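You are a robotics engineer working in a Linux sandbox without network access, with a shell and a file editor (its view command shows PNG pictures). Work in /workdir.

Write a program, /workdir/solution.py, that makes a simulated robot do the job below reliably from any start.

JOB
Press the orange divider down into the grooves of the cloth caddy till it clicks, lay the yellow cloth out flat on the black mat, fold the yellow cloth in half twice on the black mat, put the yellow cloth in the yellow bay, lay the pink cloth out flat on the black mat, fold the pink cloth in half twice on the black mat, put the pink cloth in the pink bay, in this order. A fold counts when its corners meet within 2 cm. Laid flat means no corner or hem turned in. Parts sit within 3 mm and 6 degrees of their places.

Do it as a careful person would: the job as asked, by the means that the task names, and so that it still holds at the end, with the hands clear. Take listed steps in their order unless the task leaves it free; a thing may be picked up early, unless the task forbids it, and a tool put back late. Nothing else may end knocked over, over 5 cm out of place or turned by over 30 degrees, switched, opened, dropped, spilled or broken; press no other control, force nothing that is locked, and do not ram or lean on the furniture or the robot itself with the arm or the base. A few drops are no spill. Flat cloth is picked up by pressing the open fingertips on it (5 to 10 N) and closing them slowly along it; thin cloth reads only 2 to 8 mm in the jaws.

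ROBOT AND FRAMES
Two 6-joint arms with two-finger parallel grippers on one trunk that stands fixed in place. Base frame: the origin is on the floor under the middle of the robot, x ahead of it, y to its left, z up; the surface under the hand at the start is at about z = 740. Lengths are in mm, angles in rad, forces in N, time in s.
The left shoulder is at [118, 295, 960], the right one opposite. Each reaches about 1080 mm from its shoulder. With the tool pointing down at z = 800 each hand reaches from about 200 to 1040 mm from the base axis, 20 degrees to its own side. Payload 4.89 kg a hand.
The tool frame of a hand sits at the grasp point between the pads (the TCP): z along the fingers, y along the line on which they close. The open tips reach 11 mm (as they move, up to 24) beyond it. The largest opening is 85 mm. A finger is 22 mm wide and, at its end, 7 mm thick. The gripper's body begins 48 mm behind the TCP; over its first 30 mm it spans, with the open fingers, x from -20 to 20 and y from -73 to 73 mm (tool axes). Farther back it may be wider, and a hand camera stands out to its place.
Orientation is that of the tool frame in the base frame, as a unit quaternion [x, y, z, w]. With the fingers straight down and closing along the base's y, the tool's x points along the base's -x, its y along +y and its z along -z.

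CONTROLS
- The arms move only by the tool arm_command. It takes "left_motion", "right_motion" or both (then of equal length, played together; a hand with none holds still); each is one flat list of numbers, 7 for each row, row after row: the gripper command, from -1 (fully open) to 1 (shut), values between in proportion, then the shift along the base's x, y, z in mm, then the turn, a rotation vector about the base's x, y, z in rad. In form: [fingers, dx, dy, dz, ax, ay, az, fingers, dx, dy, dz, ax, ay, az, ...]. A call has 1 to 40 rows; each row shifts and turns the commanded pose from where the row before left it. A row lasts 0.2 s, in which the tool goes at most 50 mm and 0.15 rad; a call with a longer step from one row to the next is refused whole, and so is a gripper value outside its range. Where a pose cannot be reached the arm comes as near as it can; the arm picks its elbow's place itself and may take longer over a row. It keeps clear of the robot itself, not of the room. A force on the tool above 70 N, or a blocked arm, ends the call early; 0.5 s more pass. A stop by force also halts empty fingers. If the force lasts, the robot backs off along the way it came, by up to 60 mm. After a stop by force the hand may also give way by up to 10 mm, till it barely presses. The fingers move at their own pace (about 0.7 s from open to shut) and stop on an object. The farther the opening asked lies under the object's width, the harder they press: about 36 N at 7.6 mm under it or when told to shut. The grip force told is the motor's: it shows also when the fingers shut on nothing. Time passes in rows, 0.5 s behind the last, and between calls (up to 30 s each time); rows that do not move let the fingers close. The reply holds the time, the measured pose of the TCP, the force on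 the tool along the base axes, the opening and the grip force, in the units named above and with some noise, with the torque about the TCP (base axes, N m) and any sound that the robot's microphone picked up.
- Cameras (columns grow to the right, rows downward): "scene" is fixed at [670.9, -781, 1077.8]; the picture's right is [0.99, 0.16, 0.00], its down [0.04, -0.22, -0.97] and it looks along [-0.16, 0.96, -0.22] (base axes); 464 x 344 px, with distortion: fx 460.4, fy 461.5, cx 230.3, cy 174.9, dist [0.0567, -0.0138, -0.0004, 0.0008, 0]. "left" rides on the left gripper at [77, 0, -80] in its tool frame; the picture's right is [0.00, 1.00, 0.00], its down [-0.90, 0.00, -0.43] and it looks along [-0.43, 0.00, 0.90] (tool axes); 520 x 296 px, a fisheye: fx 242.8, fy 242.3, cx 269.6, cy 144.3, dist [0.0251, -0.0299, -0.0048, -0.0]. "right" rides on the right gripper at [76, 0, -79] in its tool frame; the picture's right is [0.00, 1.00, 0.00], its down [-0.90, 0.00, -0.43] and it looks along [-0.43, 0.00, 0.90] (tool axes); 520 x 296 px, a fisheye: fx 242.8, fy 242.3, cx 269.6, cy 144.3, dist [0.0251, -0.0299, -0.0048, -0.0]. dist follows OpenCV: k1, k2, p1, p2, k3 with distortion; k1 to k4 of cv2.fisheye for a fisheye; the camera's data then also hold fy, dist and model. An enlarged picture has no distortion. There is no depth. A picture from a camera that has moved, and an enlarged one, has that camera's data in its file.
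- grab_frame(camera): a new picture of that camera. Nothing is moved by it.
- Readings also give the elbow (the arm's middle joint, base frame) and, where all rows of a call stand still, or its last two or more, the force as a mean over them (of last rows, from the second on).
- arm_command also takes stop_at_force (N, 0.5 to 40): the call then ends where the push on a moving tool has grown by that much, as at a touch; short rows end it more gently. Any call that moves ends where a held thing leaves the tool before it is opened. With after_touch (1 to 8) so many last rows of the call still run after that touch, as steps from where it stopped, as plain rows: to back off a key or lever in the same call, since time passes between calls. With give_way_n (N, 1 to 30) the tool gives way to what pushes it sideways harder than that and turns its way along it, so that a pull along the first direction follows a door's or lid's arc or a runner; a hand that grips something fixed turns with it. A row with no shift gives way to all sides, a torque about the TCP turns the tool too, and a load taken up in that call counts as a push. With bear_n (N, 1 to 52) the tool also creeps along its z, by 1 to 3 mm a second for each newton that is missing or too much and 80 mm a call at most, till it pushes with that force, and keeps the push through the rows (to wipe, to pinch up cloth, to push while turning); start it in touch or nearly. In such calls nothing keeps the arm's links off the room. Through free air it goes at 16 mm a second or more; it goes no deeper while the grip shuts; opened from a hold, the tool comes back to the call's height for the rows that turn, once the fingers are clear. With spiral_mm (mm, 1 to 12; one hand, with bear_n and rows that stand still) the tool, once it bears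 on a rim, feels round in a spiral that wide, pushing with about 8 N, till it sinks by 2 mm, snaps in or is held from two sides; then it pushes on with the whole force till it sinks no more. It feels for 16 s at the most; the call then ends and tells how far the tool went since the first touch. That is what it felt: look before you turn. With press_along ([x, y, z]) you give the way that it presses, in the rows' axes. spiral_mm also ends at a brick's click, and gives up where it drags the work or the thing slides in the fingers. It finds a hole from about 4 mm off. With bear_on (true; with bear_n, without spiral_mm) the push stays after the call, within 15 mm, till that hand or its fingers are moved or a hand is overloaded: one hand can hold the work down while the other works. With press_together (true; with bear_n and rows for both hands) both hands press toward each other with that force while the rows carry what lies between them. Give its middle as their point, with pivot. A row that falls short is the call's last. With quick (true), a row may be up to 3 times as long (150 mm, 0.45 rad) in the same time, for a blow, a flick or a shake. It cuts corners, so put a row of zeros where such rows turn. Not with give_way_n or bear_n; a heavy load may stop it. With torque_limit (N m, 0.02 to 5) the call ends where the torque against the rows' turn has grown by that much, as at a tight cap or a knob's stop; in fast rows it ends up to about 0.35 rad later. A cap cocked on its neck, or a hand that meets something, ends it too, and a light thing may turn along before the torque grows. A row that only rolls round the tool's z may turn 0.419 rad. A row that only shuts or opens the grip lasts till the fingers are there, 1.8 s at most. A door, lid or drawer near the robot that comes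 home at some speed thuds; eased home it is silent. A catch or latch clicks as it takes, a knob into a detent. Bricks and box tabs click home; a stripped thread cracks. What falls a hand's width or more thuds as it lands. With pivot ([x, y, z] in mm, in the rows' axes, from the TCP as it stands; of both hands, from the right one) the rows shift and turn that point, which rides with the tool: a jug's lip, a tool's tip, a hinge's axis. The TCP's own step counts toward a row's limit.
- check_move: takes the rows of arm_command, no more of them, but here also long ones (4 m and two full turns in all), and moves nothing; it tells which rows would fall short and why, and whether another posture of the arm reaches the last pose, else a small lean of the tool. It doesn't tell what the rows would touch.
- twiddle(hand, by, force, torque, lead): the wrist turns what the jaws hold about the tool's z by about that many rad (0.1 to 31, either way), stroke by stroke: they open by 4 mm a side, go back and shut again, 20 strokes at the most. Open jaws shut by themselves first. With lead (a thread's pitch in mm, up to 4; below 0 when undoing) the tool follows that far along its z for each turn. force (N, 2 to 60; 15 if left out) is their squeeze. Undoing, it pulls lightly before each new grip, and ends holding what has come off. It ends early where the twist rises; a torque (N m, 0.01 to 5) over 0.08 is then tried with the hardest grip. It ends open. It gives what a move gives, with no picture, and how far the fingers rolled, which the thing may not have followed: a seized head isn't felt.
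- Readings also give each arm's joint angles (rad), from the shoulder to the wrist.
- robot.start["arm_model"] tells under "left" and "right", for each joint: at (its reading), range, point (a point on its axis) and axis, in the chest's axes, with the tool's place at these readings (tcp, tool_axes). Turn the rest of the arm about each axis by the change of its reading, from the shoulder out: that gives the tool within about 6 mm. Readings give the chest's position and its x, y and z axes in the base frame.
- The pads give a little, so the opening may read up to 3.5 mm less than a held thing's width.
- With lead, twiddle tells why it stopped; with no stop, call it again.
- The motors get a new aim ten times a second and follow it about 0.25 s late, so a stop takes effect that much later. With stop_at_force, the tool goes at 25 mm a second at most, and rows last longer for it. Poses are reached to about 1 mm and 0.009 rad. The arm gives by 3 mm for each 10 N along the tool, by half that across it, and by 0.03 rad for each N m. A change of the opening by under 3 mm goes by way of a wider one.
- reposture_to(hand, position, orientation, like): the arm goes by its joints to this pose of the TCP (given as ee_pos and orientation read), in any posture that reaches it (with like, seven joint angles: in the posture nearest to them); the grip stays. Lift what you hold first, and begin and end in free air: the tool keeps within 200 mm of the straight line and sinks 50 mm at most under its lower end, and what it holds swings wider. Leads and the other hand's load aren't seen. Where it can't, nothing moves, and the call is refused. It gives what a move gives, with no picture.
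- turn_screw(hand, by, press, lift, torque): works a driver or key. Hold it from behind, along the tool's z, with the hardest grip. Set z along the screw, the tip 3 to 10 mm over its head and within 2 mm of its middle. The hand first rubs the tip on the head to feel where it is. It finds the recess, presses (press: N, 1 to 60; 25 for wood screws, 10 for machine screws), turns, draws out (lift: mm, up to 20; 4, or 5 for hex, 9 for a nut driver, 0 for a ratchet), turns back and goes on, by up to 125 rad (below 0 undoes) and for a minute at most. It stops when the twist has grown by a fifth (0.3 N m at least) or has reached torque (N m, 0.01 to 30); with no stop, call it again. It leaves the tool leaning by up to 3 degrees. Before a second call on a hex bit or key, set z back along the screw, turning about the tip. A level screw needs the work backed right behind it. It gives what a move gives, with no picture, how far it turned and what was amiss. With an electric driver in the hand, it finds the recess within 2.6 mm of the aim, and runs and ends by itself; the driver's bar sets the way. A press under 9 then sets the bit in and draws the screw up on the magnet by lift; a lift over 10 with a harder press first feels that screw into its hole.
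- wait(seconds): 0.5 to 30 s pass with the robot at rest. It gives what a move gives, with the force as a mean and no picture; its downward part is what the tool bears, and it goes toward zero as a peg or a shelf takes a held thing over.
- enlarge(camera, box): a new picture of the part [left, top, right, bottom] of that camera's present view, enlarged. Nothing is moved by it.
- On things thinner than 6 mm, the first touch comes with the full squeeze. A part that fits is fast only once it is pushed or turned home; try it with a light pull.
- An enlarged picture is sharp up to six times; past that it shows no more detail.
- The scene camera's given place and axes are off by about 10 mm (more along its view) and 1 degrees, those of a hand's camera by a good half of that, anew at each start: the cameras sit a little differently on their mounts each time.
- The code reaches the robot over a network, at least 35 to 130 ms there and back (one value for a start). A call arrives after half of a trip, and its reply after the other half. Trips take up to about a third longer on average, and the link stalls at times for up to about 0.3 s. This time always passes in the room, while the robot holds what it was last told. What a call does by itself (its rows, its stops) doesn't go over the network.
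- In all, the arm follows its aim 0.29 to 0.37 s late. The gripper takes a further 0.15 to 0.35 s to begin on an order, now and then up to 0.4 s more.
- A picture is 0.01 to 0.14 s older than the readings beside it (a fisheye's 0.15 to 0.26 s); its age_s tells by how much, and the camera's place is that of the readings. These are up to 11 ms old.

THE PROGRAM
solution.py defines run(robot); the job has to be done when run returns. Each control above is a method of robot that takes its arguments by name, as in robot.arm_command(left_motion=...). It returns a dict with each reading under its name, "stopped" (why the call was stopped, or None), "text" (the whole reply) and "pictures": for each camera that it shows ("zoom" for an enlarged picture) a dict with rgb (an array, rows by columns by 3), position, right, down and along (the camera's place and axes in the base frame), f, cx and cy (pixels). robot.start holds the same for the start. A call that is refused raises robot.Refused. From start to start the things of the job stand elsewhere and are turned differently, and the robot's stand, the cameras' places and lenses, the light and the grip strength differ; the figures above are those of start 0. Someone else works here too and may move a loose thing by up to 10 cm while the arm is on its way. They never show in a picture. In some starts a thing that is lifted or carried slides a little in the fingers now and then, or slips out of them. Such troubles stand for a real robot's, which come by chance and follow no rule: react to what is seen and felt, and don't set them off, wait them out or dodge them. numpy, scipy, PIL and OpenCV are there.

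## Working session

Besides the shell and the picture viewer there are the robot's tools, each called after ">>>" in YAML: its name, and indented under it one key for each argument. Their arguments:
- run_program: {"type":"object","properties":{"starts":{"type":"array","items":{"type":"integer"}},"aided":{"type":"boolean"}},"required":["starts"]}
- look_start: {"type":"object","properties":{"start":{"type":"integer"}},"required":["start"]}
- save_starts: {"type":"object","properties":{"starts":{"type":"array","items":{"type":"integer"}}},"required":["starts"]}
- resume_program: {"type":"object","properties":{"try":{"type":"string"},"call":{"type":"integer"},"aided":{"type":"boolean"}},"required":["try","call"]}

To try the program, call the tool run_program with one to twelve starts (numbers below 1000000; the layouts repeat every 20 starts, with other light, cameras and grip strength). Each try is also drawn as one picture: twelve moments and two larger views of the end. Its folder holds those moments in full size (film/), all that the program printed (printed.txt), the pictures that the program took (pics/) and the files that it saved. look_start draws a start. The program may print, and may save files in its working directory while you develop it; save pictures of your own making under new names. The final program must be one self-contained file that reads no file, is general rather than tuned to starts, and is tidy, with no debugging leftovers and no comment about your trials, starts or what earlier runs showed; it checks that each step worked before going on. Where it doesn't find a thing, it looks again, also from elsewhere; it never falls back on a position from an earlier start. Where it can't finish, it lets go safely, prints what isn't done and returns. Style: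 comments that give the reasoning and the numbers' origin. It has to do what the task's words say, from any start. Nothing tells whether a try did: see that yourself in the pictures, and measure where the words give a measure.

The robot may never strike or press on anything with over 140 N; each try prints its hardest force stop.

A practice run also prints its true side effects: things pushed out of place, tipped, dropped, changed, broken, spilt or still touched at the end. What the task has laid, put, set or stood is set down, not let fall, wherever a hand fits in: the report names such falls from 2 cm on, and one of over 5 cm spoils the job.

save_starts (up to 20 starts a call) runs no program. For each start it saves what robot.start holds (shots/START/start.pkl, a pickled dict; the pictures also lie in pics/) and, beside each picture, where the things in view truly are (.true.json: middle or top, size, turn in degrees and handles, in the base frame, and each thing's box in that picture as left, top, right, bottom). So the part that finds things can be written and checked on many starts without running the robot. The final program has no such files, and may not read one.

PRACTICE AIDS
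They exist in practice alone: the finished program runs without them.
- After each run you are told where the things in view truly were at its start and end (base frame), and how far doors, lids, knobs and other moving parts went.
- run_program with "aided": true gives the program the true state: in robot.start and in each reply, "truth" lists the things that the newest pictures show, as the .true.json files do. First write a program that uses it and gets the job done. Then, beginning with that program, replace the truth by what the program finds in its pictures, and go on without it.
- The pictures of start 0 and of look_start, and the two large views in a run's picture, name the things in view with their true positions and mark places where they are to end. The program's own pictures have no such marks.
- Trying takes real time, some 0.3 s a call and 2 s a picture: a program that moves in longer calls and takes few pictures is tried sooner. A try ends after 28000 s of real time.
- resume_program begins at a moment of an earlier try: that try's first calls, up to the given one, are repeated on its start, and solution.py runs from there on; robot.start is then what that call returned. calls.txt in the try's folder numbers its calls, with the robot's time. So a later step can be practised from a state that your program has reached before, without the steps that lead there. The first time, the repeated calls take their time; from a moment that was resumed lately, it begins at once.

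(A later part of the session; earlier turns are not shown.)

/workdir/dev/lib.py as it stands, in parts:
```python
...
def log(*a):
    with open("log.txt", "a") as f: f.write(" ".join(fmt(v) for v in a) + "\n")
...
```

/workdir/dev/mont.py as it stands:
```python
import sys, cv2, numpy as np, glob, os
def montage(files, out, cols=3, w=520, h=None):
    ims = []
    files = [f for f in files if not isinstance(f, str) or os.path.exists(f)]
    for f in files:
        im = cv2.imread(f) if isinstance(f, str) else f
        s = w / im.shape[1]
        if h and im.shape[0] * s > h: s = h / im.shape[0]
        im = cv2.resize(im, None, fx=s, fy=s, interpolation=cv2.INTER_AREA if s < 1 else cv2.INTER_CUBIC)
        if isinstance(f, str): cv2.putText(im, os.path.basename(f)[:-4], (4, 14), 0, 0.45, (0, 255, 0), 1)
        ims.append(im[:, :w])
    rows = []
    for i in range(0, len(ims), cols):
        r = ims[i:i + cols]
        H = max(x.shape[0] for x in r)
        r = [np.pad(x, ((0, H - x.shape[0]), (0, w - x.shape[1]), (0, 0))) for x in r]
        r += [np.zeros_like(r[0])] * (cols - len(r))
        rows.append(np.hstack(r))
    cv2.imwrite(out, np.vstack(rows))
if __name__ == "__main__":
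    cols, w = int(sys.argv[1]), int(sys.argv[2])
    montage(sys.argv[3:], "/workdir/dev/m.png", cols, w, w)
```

```bash
cd /workdir/dev; cat > pick.py <<'EOF'
import sys, glob, re
from mont import montage
# pick.py run cols width starts pattern:offset:occurrence ...
run, cols, w = sys.argv[1], int(sys.argv[2]), int(sys.argv[3])
files = []
for s in sys.argv[4].split(','):
    d = f'/workdir/runs/{run}_start{s}'
    L = open(d + '/log.txt').read().split('\n')
    for spec in sys.argv[5:]:
        pat, off, occ = spec.split(':')
        hits = [i for i, l in enumerate(L) if re.match(pat, l)]
        if int(occ) >= len(hits): continue
        n = sum('view v/' in l for l in L[:hits[int(occ)]]) + int(off)
        files += glob.glob(f'{d}/v/{n:03d}_*.png')
montage(files, '/workdir/dev/m.png', cols, w, w)
EOF
python3 pick.py 019 6 260 20,27,25,29 "RESULT f1:0:1" "RESULT z:-2:2" "RESULT z:-1:2" "RESULT f2:0:1" "RESULT f2:1:1" "RESULT bay:0:1"; grep -hE "^(verr|strip|packet)" ../runs/019_start2[01]/log.txt; grep -h -A3 CRASH ../runs/019_start31/log.txt | head -5; tail -12 ../runs/019_start31/log.txt | cut -c1-250
```

```text
verr [[-1, 0], [-2, 1], [-1, -2], [-2, 0]]
strip [152, 310, 153, 304] 152.31
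packet [204.0, 214.0] -23.88 9.92
verr [[0, 1], [0, -1], [1, 0], [1, 0]]
strip [153, 309, 152, 305] 154.11
packet [172.5, 175.8] -17.80 -9.92
verr [[0, 0], [1, 0], [1, 1], [-1, -2]]
strip [152, 305, 148, 306] 152.66
packet [198.1, 189.2] -22.25 -2.18
verr [[0, 0], [1, -1], [1, 1], [0, 0]]
strip [153, 306, 151, 305] 153.18
packet [164.9, 170.5] -11.04 -4.90
    #254 [419s real 977] L n=1 p=[568.4, 54.2, 781.3] F=[-0.01, -0.16, 0.34] w=23.4 g=0.1 R n=1 p=[576.1, -75.9, 782.3] F=[-0.03, 0.12, -0.12] w=23.5 g=0.0  
    #255 [420s real 982] L n=4 p=[567.3, 54.6, 849.9] F=[0.3, -0.4, -0.4] w=23.4 g=0.0 R n=4 p=[574.8, -76.0, 851.6] F=[-0.2, 0.2, -0.4] w=23.5 g=0.3  
    #256 [423s real 992] R n=12 p=[429.9, -201.8, 1000.9] F=[0.1, -0.5, 0.2] w=23.5 g=0.0  
    #257 [426s real 1001] L n=8 p=[634.6, -2.4, 981.7] F=[0.3, -0.2, -0.9] w=85.4 g=0.0  
    #258 [427s real 1003]  
      TRUE pink cloth [[686, 106, 790], [708, -2, 746], [746, 18, 745], [664, 75, 883]] top 975 open 0.13 {'centre': [677.0, 30.0, 834.0]}
    view v/045_l
RESULT bay [[-60, 88], [-38, -20], [0, 0], [-82, 57]] 110
    #260 [430s real 1015] L n=10 p=[701.6, 399.1, 982.2] F=[0.7, 0.0, 0.4] w=85.4 g=0.0  
    #261 [431s real 1018]  
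      TRUE pink cloth [[700, 519, 791], [677, 300, 742], [803, 368, 744], [695, 485, 884]] top 975 open 0.22 {'centre': [721.0, 424.0, 831.0]}
    view v/046_l
```

View /workdir/dev/m.png

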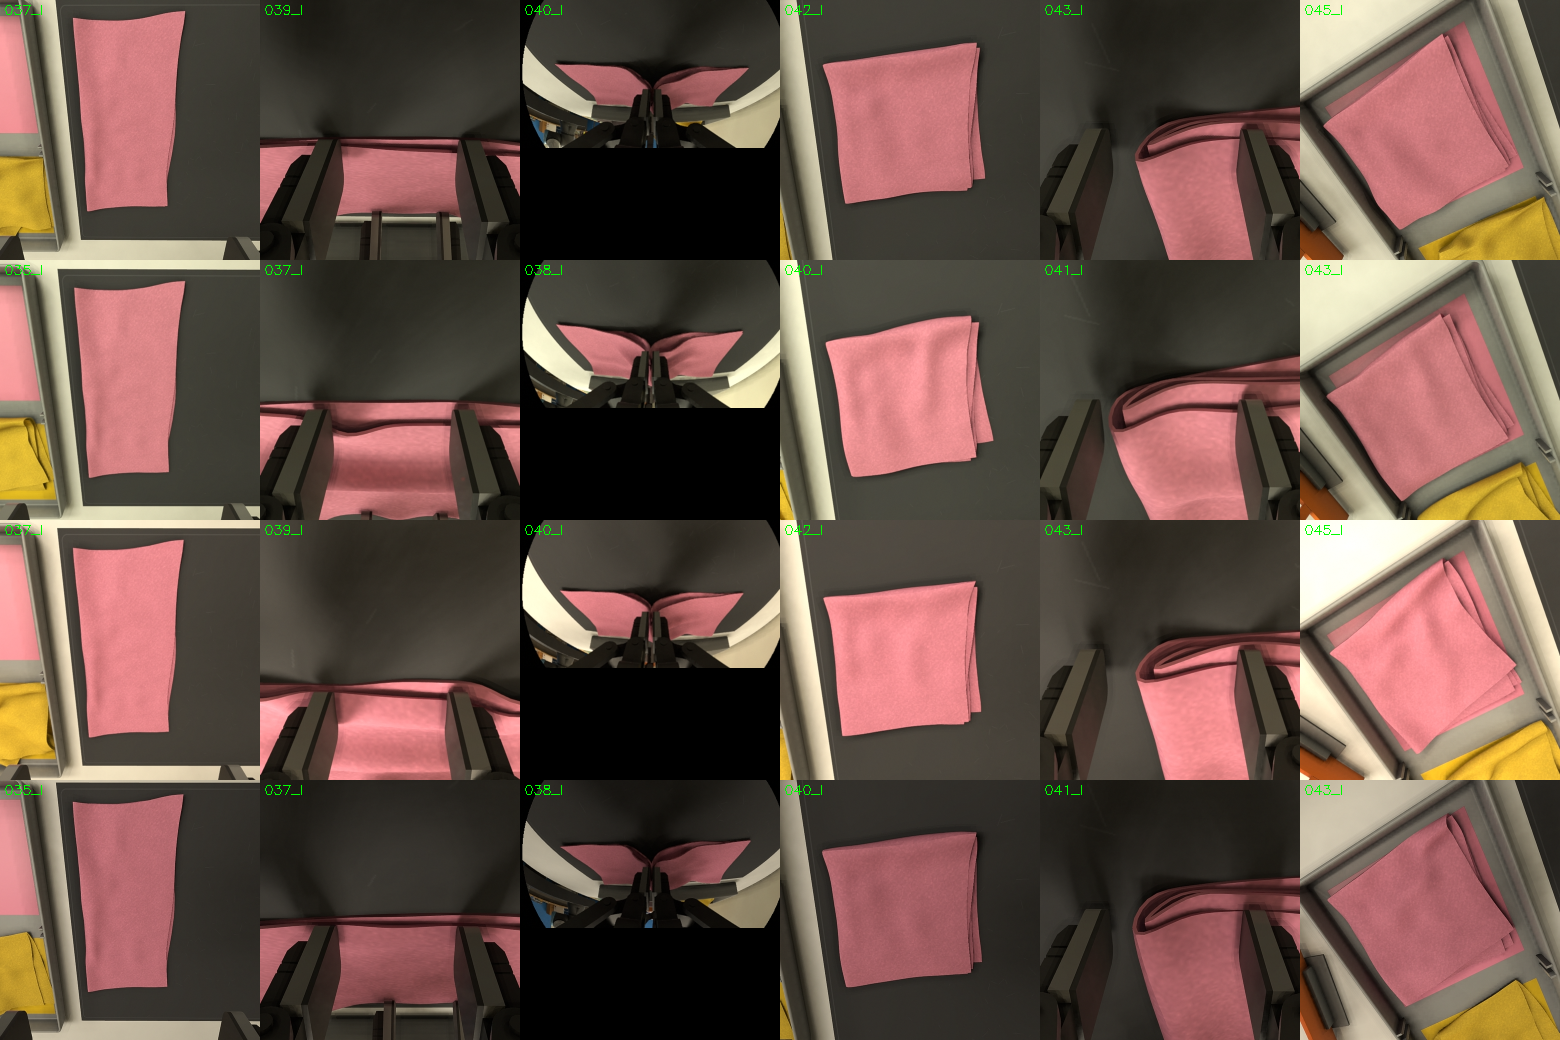

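```bash
cd /workdir/dev; ls -la . src; cat mk.sh res.sh tail.py; cat src/a_motion.py
```

```text
.:
total 14428
drwxr-xr-x 3 agent agent    4096 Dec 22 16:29 .
drwxr-xr-x 8 agent agent    4096 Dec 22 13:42 ..
-rw-r--r-- 1 agent agent    5662 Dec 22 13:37 base.py
-rw-r--r-- 1 agent agent    4673 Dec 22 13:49 dbg.py
-rw-r--r-- 1 agent agent    1521 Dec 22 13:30 e1.py
-rw-r--r-- 1 agent agent    1571 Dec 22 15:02 e10.py
-rw-r--r-- 1 agent agent    3763 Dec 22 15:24 e11.py
-rw-r--r-- 1 agent agent    1831 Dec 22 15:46 e12.py
-rw-r--r-- 1 agent agent     843 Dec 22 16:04 e13.py
-rw-r--r-- 1 agent agent    3369 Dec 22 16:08 e14.py
-rw-r--r-- 1 agent agent    2211 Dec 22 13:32 e2.py
-rw-r--r-- 1 agent agent    1240 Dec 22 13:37 e3.py
-rw-r--r-- 1 agent agent    1560 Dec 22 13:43 e4.py
-rw-r--r-- 1 agent agent    1335 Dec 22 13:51 e5.py
-rw-r--r-- 1 agent agent    2408 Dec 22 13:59 e6.py
-rw-r--r-- 1 agent agent    1539 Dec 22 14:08 e7.py
-rw-r--r-- 1 agent agent    2613 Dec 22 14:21 e8.py
-rw-r--r-- 1 agent agent    1731 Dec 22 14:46 e9.py
-rw-r--r-- 1 agent agent    3486 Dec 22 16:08 f.py
-rw-r--r-- 1 agent agent   33880 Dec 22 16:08 lib.py
-rw-r--r-- 1 agent agent 2035914 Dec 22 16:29 m.png
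-rwxr-xr-x 1 agent agent     220 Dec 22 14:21 mk.sh
-rw-r--r-- 1 agent agent    1051 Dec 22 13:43 mont.py
-rw-r--r-- 1 agent agent     651 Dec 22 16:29 pick.py
-rwxr-xr-x 1 agent agent     329 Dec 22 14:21 res.sh
drwxr-xr-x 2 agent agent    4096 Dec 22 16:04 src
-rw-r--r-- 1 agent agent 2522160 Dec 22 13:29 starts0.png
-rw-r--r-- 1 agent agent 2505962 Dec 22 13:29 starts1.png
-rw-r--r-- 1 agent agent 2481766 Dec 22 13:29 starts2.png
-rw-r--r-- 1 agent agent 2520030 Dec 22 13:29 starts3.png
-rw-r--r-- 1 agent agent 2505285 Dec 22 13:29 starts4.png
-rw-r--r-- 1 agent agent    1009 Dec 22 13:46 t1.py
-rw-r--r-- 1 agent agent    1913 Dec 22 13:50 t2.py
-rw-r--r-- 1 agent agent    1181 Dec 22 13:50 t3.py
-rw-r--r-- 1 agent agent     335 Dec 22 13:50 t4.py
-rw-r--r-- 1 agent agent    1569 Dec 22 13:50 t5.py
-rw-r--r-- 1 agent agent    1243 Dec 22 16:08 t6.py
-rw-r--r-- 1 agent agent     166 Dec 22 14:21 tail.py
-rw-r--r-- 1 agent agent    7484 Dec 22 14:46 x.py
-rw-r--r-- 1 agent agent    4652 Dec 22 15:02 y.py
-rw-r--r-- 1 agent agent    3035 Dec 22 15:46 z.py

src:
total 48
drwxr-xr-x 2 agent agent 4096 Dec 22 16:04 .
drwxr-xr-x 3 agent agent 4096 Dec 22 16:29 ..
-rw-r--r-- 1 agent agent 8664 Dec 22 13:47 a_motion.py
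-rw-r--r-- 1 agent agent 7180 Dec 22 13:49 b_camera.py
-rw-r--r-- 1 agent agent 8629 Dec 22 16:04 c_survey.py
-rw-r--r-- 1 agent agent 4734 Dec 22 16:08 d_bench.py
#!/bin/bash
# usage: mk.sh experiment.py  -> builds a development solution.py and lib.py
cd /workdir/dev
cat src/*.py dbg.py > lib.py
cat lib.py "$@" tail.py > ../solution.py
python3 -m py_compile ../solution.py && date
#!/bin/bash
# res.sh run  -> short results
for d in $(ls -d /workdir/runs/$1_* | sort -V); do echo "= ${d##*start}" $(grep -E "^(VARIANT|RESULT|TROUBLE|PINCH|CRASH)" $d/log.txt | sed 's/\.0\b//g; s/RESULT//; s/; the commanded.*//; s/stopped in row//; s/: the held thing left the tool/ lost/; s/, /,/g' | cut -c1-${2:-100}); done

_run = run
def run(robot):
    try: _run(robot)
    except Exception as e:
        import traceback
        log("CRASH", repr(e)[:200]); log(traceback.format_exc())
import itertools
import math
from collections import namedtuple

import cv2
import numpy as np
from scipy import ndimage
from scipy.optimize import least_squares
from scipy.spatial.transform import Rotation

# ----------------------------------------------------------------------------------------------
# Geometry
# ----------------------------------------------------------------------------------------------

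HANDS = ("left", "right")
UP = np.array([0.0, 0.0, 1.0])
WIDE_OPEN = 85.0
Pose = namedtuple("Pose", "p R")      # the TCP, and the tool's axes as the columns of a matrix


class Trouble(Exception):
    """A step went wrong; the caller looks again and repeats it, or gives up."""


def unit(v):
    return np.asarray(v, float) / (np.linalg.norm(v) + 1e-12)


def toward(angle):
    return np.array([math.cos(angle), math.sin(angle)])


def heading(v):
    return math.atan2(v[1], v[0])


def across(v):
    """The level vector v turned a quarter turn to the left."""
    return np.array([-v[1], v[0]], float)


def wrap(angle, period=2 * math.pi):
    return (angle + period / 2) % period - period / 2


def at_height(xy, z):
    xy = np.asarray(xy, float)[..., :2]
    return np.concatenate([xy, np.full(xy.shape[:-1] + (1,), float(z))], axis=-1)


def turn(vector):
    return Rotation.from_rotvec(vector).as_matrix()


def leaning(lean):
    """The turn that swings downward fingers toward the level vector lean, by its length in rad."""
    return turn([lean[1], -lean[0], 0.0])


def tool_axes(yaw, lean=(0.0, 0.0)):
    """Fingers down with the camera looking toward yaw and the jaws closing across it, then leant."""
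    return leaning(lean) @ turn(yaw * UP) @ np.diag([-1.0, 1.0, -1.0])


def raised(pose, by):
    return Pose(pose.p + by * UP, pose.R)


def tip_reach(opening):
    """How far the fingertips stand beyond the TCP.

    They swing on 57 mm links, from 11 mm when wide open to 24 mm when nearly shut."""
    sine = opening / 114.0 - 0.087
    return 11.0 + 53.7 * (math.sqrt(1 - sine * sine) - 0.7525)


def tip_pose(point, R, opening=0.0):
    """The pose that puts the middle of the fingertips over a point, their lowest edge at its height."""
    # A tip is 22 mm wide and 7 mm thick, so one of its edges hangs lower when the tool leans.
    droop = 11.0 * abs(R[2, 0]) + (opening / 2 + 7.0) * abs(R[2, 1])
    return Pose(np.asarray(point, float) + droop * UP - tip_reach(opening) * R[:, 2], R)


# ----------------------------------------------------------------------------------------------
# Arms
# ----------------------------------------------------------------------------------------------

class Arms:
    """Moves one or both hands through poses, and keeps the latest readings."""

    ROW_TIME, ROW_TURN, MOST_ROWS = 0.2, 0.14, 40       # just inside arm_command's limits

    def __init__(self, robot):
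        self.robot = robot
        self.reading = robot.start
        self.model = robot.start["arm_model"]
        self.chest = np.array(robot.start["chest position"], float)
        self.aim = {hand: self.pose(hand) for hand in HANDS}
        self.opening = {hand: WIDE_OPEN for hand in HANDS}
        self.heard = []
        self.at_rest = True

    def pose(self, hand):
        return Pose(np.array(self.reading[hand + "_ee_pos"], float),
                    Rotation.from_quat(self.reading[hand + "_orientation"]).as_matrix())

    def tip(self, hand):
        p, R = self.pose(hand)
        return p + tip_reach(self.width(hand)) * R[:, 2]

    def width(self, hand):
        return float(self.reading[hand + "_width"])

    def force(self, hand):
        return np.array(self.reading.get(hand + "_mean force", self.reading[hand + "_ft_force"]), float)

    def shoulder(self, hand):
        return self.chest + np.array(self.model[hand]["point"][0], float)

    def bearing(self, hand, point):
        """The heading from the arm's first axis to a point; the wrist rolls 2.7 rad either way of it."""
        return heading(np.asarray(point)[:2] - self.shoulder(hand)[:2])

    def slack(self, hand, pose):
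        """How far the arm is from being stretched straight at a pose, in mm.

        Lengths from arm_model: upper arm 425, forearm 392, sideways offset 134, wrist link 100,
        and 242 from the wrist to the TCP."""
        fingers = pose.R[:, 2]
        wrist = pose.p - 242.0 * fingers - self.shoulder(hand)
        offset = math.asin(min(1.0, 134.0 / np.linalg.norm(wrist[:2])))
        ahead = toward(heading(wrist) + (offset if hand == "left" else -offset))
        link = unit(np.cross(fingers, at_height(across(ahead), 0)))
        return 817.0 - np.linalg.norm(wrist - 100.0 * link)

    def play(self, rows, **options):
        """Sends rows, given as {hand: [(opening, shift, turn), ...]}; returns why it stopped, or None."""
        count = len(next(iter(rows.values())))
        for first in range(0, count, self.MOST_ROWS):
            motions = {}
            for hand, its_rows in rows.items():
                flat = []
                for opening, shift, spin in its_rows[first:first + self.MOST_ROWS]:
                    flat += [1 - 2 * opening / WIDE_OPEN, *shift, *spin]
                    self.aim[hand] = Pose(self.aim[hand].p + shift, turn(spin) @ self.aim[hand].R)
                    self.opening[hand] = opening
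                motions[hand + "_motion"] = [float(value) for value in flat]
            self.at_rest = False
            try:
                self._keep(self.robot.arm_command(**motions, **options))
            finally:
                self._recover_aims(rows, forced=bool(options))
            if self.reading["stopped"]:
                return self.reading["stopped"]
        return None

    def settle(self):
        """Waits out the arm's lag and a picture's age, so that the next picture matches the readings."""
        if not self.at_rest:
            self._keep(self.robot.wait(seconds=0.6))
            self.at_rest = True

    def _keep(self, reading):
        self.reading = reading
        if reading.get("heard"):
            self.heard.append(str(reading["heard"]))

    def _recover_aims(self, hands, forced):
        # Rows are steps from the commanded pose. Where the robot has changed that by itself, it is
        # found again from the measured pose and the arm's give: 0.3 mm/N along the tool, half across.
        for hand in hands:
            p, R = self.pose(hand)
            twist = Rotation.from_matrix(R @ self.aim[hand].R.T).magnitude()
            if forced or np.linalg.norm(p - self.aim[hand].p) > 2.5 or twist > 0.02:
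                force = self.force(hand)
                if np.linalg.norm(force) > 3.0:                 # below that it is sensor noise
                    p = p - R @ (np.array([0.15, 0.15, 0.3]) * (R.T @ force))
                self.aim[hand] = Pose(p, R if twist > 0.02 else self.aim[hand].R)

    def rows_through(self, paths, speed, opening=None):
        """Rows that take the hands through their lists of poses in step with each other."""
        rows = {hand: [] for hand in paths}
        here = {hand: self.aim[hand] for hand in paths}
        for goals in zip(*paths.values()):
            legs = {hand: (goal.p - here[hand].p, Rotation.from_matrix(goal.R @ here[hand].R.T).as_rotvec())
                    for hand, goal in zip(paths, goals)}
            count = max(max(1, math.ceil(np.linalg.norm(shift) / (speed * self.ROW_TIME)),
                            math.ceil(np.linalg.norm(spin) / self.ROW_TURN)) for shift, spin in legs.values())
            for hand, (shift, spin) in legs.items():
                jaws = self.opening[hand] if opening is None else opening
                rows[hand] += [(jaws, shift / count, spin / count)] * count
            here = dict(zip(paths, goals))
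        return rows

    def follow(self, paths, speed=220.0, opening=None):
        """Moves through {hand: [pose, ...]} at speed mm/s and makes sure that the hands got there."""
        stopped = self.play(self.rows_through(paths, speed, opening))
        if stopped:
            raise Trouble(stopped)
        for hand, path in paths.items():
            if np.linalg.norm(self.pose(hand).p - path[-1].p) > 10.0:
                raise Trouble(f"the {hand} hand fell short of its goal")

    def go(self, goals, speed=220.0, opening=None):
        self.follow({hand: [goal] for hand, goal in goals.items()}, speed, opening)

    def stand(self, hands, openings, **options):
        """Rows that move the fingers alone, through a list of openings."""
        zero = np.zeros(3)
        return self.play({hand: [(opening, zero, zero) for opening in openings] for hand in hands}, **options)
```

```bash
cd /workdir/dev; cat src/b_camera.py src/d_bench.py
```

```text
# ----------------------------------------------------------------------------------------------
# Cameras
# ----------------------------------------------------------------------------------------------

def told_axes(picture):
    return np.column_stack([picture[name] for name in ("right", "down", "along")])


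class View:
    """A picture from a hand camera, with the geometry to go between its pixels and the base frame."""

    def __init__(self, picture, mount, tool, opening):
        self.picture, self.tool, self.opening = picture, tool, opening
        self.rgb = picture["rgb"]
        self.focal = np.array([picture["f"], picture.get("fy", picture["f"])], float)
        self.centre = np.array([picture["cx"], picture["cy"]], float)
        self.remount(mount)

    def remount(self, mount):
        """mount holds the way from the TCP to the camera (mm) and its twist (rad), in its told axes."""
        self.mount, told = mount, told_axes(self.picture)
        self.place = self.tool.p + told @ mount[:3]
        self.axes = told @ turn(mount[3:])

    def pixels(self, points):
        local = (np.asarray(points, float) - self.place) @ self.axes
        side, depth = local[..., :2], local[..., 2:]
        if self.picture.get("model") != "fisheye":
            return self.centre + self.focal * side / np.maximum(depth, 1e-3)
        radius = np.linalg.norm(side, axis=-1, keepdims=True) + 1e-9
        angle = np.minimum(np.arctan2(radius, depth), 1.3)      # the lens law turns back beyond its rim
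        law = 1 + sum(k * angle ** (2 * n + 2) for n, k in enumerate(self.picture["dist"]))
        return self.centre + self.focal * side * angle * law / radius

    def rays(self, pixels):
        """Lines of sight of an enlarged picture, which has no distortion."""
        return at_height((np.asarray(pixels, float) - self.centre) / self.focal, 1.0) @ self.axes.T

    def on_plane(self, pixels, z):
        rays = self.rays(pixels)
        return (self.place + rays * (z - self.place[2]) / rays[..., 2:])[..., :2]

    def unblocked(self):
        """The pixels that show the room rather than this hand's own gripper or the lens's rim."""
        free = np.ones(self.rgb.shape[:2], np.uint8)
        half, tip = self.opening / 2, tip_reach(self.opening)
        # Boxes in the tool frame, a few mm larger than the fingers, their links and the body.
        boxes = [((-42, 42), (-45, 45), (-75, -42))]
        for side in (-1, 1):
            boxes.append(((-16, 16), (side * (half - 5), side * (half + 20)), (-30, tip + 5)))
            boxes.append(((-25, 25), (side * (half - 15), side * 80), (-75, tip - 32)))
        for box in boxes:
            corners = np.array(list(itertools.product(*(np.linspace(*span, 3) for span in box))))
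            outline = np.clip(self.pixels(self.tool.p + corners @ self.tool.R.T), -9999, 9999)
            cv2.fillConvexPoly(free, cv2.convexHull(outline.astype(np.int32)), 0)
        if self.picture.get("model") == "fisheye":
            rows, columns = np.indices(free.shape)
            free[np.hypot(columns - self.centre[0], rows - self.centre[1]) > self.focal[0]] = 0
        return free > 0


class Plan:
    """A view redrawn as a map of a level plane: columns run along x and rows along y."""

    def __init__(self, view, z, middle, half, cell=1.0):
        self.view, self.z, self.cell = view, z, cell
        self.origin = np.asarray(middle, float)[:2] - half
        count = int(2 * half / cell) + 1
        cells = np.stack(np.meshgrid(np.arange(count), np.arange(count)), axis=-1)
        source = view.pixels(at_height(self.points(cells), z)).astype(np.float32)
        self.rgb = cv2.remap(view.rgb, source, None, cv2.INTER_LINEAR)
        self.seen = cv2.remap(view.unblocked().astype(np.uint8) * 255, source, None, cv2.INTER_LINEAR) == 255

    def points(self, cells):
        return self.origin + self.cell * np.asarray(cells, float)

    def cells(self, points):
        return (np.asarray(points, float)[..., :2] - self.origin) / self.cell

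    def sample(self, image, points):
        return sample(image, self.cells(points))


def sample(image, pixels):
    """An image's values between its pixels; zero outside it."""
    pixels = np.asarray(pixels, float)
    flat = pixels.reshape(-1, 2)
    values = ndimage.map_coordinates(np.asarray(image, np.float32), [flat[:, 1], flat[:, 0]], order=1)
    return values.reshape(pixels.shape[:-1])


class Eyes:
    """Takes pictures with the hand cameras."""

    # The open fingers hide the picture's lower part; the middle of the rest lies 13 degrees
    # from the fingers' direction, so an upright hand looks down at that slant.
    SLANT = math.radians(13)

    def __init__(self, robot, arms):
        self.robot, self.arms = robot, arms
        self.mount, self.first = {}, {}
        for hand in HANDS:
            picture = robot.grab_frame(camera=hand)["pictures"][hand]
            way = told_axes(picture).T @ (picture["position"] - arms.pose(hand).p)
            self.mount[hand] = np.concatenate([way, np.zeros(3)])
            self.first[hand] = self._view(hand, picture)

    def _view(self, hand, picture):
        return View(picture, self.mount[hand], self.arms.pose(hand), self.arms.width(hand))

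    def wide(self, hand):
        self.arms.settle()
        return self._view(hand, self.robot.grab_frame(camera=hand)["pictures"][hand])

    def expected(self, hand, tool):
        """The geometry of the whole fisheye view as it would be from a tool pose."""
        first = self.first[hand]
        swing = tool.R @ first.tool.R.T
        picture = dict(first.picture, **{name: swing @ first.picture[name] for name in ("right", "down", "along")})
        return View(picture, self.mount[hand], tool, self.arms.width(hand))

    def close_up(self, hand, points):
        """An enlarged picture that takes in the given points."""
        self.arms.settle()
        whole = self.expected(hand, self.arms.pose(hand))
        pixels = whole.pixels(points)
        size = np.array(whole.rgb.shape[1::-1])
        # The enlarged picture is square and takes its scale from the box's width.
        side = np.minimum(max(np.ptp(pixels, axis=0).max(), 80), size)
        low = np.clip((pixels.min(axis=0) + pixels.max(axis=0) - side) / 2, 0, size - side)
        reply = self.robot.enlarge(camera=hand, box=[int(value) for value in (*low, *(low + side))])
        return self._view(hand, reply["pictures"]["zoom"])

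    def pose_to_see(self, hand, point, yaw, distance, slant=SLANT):
        """The tool pose whose camera sees a point from that far, looking toward yaw and down at a slant."""
        R = tool_axes(yaw, (slant - self.SLANT) * toward(yaw))
        sight = at_height(math.sin(slant) * toward(yaw), -math.cos(slant))
        first = self.first[hand]
        return Pose(point - distance * sight - R @ first.tool.R.T @ (first.place - first.tool.p), R)


def square(middle, half, yaw=0.0):
    """The corners of a level square or rectangle, anticlockwise."""
    corners = np.array([[-1, -1], [1, -1], [1, 1], [-1, 1]]) * half
    return np.asarray(middle, float)[:2] + corners @ np.array([toward(yaw), across(toward(yaw))])


class Bench:
    """The workplace as the robot has found it: table height, mat and caddy."""

    def __init__(self, robot):
        self.arms = Arms(robot)
        self.eyes = Eyes(robot, self.arms)
        self.neutral = {hand: neutral_colour(self.eyes.first[hand]) for hand in HANDS}
        self.table = TABLE_GUESS
        self.mat = self.caddy = None

    def over(self, xy, height):
        return at_height(xy, self.table + height)

    def reach(self, hand, xy, height, yaw, lean=(0.0, 0.0), opening=0.0):
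        """The pose with the fingertips there; at the rim of the arm's reach they lean outward as needed."""
        outward = toward(self.arms.bearing(hand, xy))
        for more in np.arange(0.0, 0.8, 0.04):
            pose = tip_pose(self.over(xy, height), tool_axes(yaw, lean + more * outward), opening)
            if self.arms.slack(hand, pose) > 10.0:
                break
        return pose

    def park(self, hand):
        """Takes a hand out of the other's way: first sideways at a safe height, as the arms may overlap."""
        side = 1 if hand == "left" else -1
        rest = Pose(self.over(self.arms.shoulder(hand)[:2] + [370, 220], 260), tool_axes(-0.6 * side))
        p, R = self.arms.aim[hand]
        if np.linalg.norm(p - rest.p) > 5:
            high = at_height(p, max(p[2], self.table + 135))        # the fingertips clear the divider
            aside = at_height((p + rest.p) / 2, high[2])
            self.arms.follow({hand: [Pose(high, R), Pose(aside, R), rest]})

    def face(self, hand, point, yaw, distance, slant=Eyes.SLANT):
        """Turns a hand's camera on a point, from nearer the shoulder if that is all the arm can do."""
        pose = self.eyes.pose_to_see(hand, point, yaw, distance, slant)
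        while self.arms.slack(hand, pose) < 15.0:
            pose = Pose(pose.p + 10.0 * unit(self.arms.shoulder(hand) - pose.p), pose.R)
        self.arms.go({hand: pose}, opening=WIDE_OPEN)

    def look(self, hand, xy, half, yaw, distance, slant=Eyes.SLANT):
        """An enlarged picture of a square of the table."""
        self.face(hand, self.over(xy, 0), yaw, distance, slant)
        return self.eyes.close_up(hand, self.over(square(xy, half, yaw), 0))

    def search(self, hand, spot, name):
        """Looks over the table on the hand's side, from one place after another, till spot finds the thing."""
        side = 1 if hand == "left" else -1
        for y, yaw in ((250, 0.0), (100, 0.0), (450, 0.0), (250, -0.7), (250, 0.7), (0, -0.4)):
            self.arms.go({hand: Pose(self.over([540, side * y], 440), tool_axes(side * yaw))}, opening=WIDE_OPEN)
            found = spot(self.eyes.wide(hand), self.neutral[hand])
            if found is not None:
                return found
        raise Trouble(f"the {name} is nowhere to be seen")

    def survey_mat(self):
        """Finds the mat, feels the table's height on it and calibrates the left camera on its outline."""
        self.park("right")
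        mat = self.search("left", spot_mat, "black mat")
        self.arms.go({"left": self.reach("left", mat.middle, 20, 0.0)}, opening=0.0)
        self.arms.play(self.arms.rows_through({"left": [raised(self.arms.aim["left"], -45)]}, 15), stop_at_force=3)
        self.arms.stand(["left"], [0.0] * 5, bear_n=4)
        self.table = self.arms.tip("left")[2] + 0.5         # the pads give that much
        log("table", self.table)
        self.arms.go({"left": raised(self.arms.aim["left"], 100)})
        # The whole mat from three sides fixes the camera's twist, a corner from close by its place.
        views = [self.look("left", mat.middle, mat.half.max() + 40, yaw, 520) for yaw in (1.5, 0.0, -1.5)]
        whole = [box for box in (spot_mat(view, self.neutral["left"]) for view in views) if box is not None] or [mat]
        mat = max(whole, key=lambda box: box.half.prod())._replace(middle=np.mean([box.middle for box in whole], axis=0))
        corner = min(square(mat.middle, 0.8 * mat.half, mat.yaw),
                     key=lambda xy: np.linalg.norm(xy - self.arms.shoulder("left")[:2]))
        views += [self.look("left", corner, 110, yaw, 260, 0.5) for yaw in (-1.5, 0.0)]
        self.mat, self.eyes.mount["left"] = fit_mat(views, mat, self.table)

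    def survey_caddy(self):
        """Finds the empty caddy and calibrates the right camera on its floor patches."""
        self.park("left")
        caddy = self.search("right", spot_bays, "cloth caddy")
        views = [self.look("right", caddy.middle, 210, yaw, distance, slant)
                 for yaw, distance, slant in ((-1.2, 330, 0.1), (0.2, 470, 0.3), (1.6, 330, 0.4))]
        self.caddy, self.eyes.mount["right"] = fit_caddy(views, self.neutral["right"], caddy, self.table)
```

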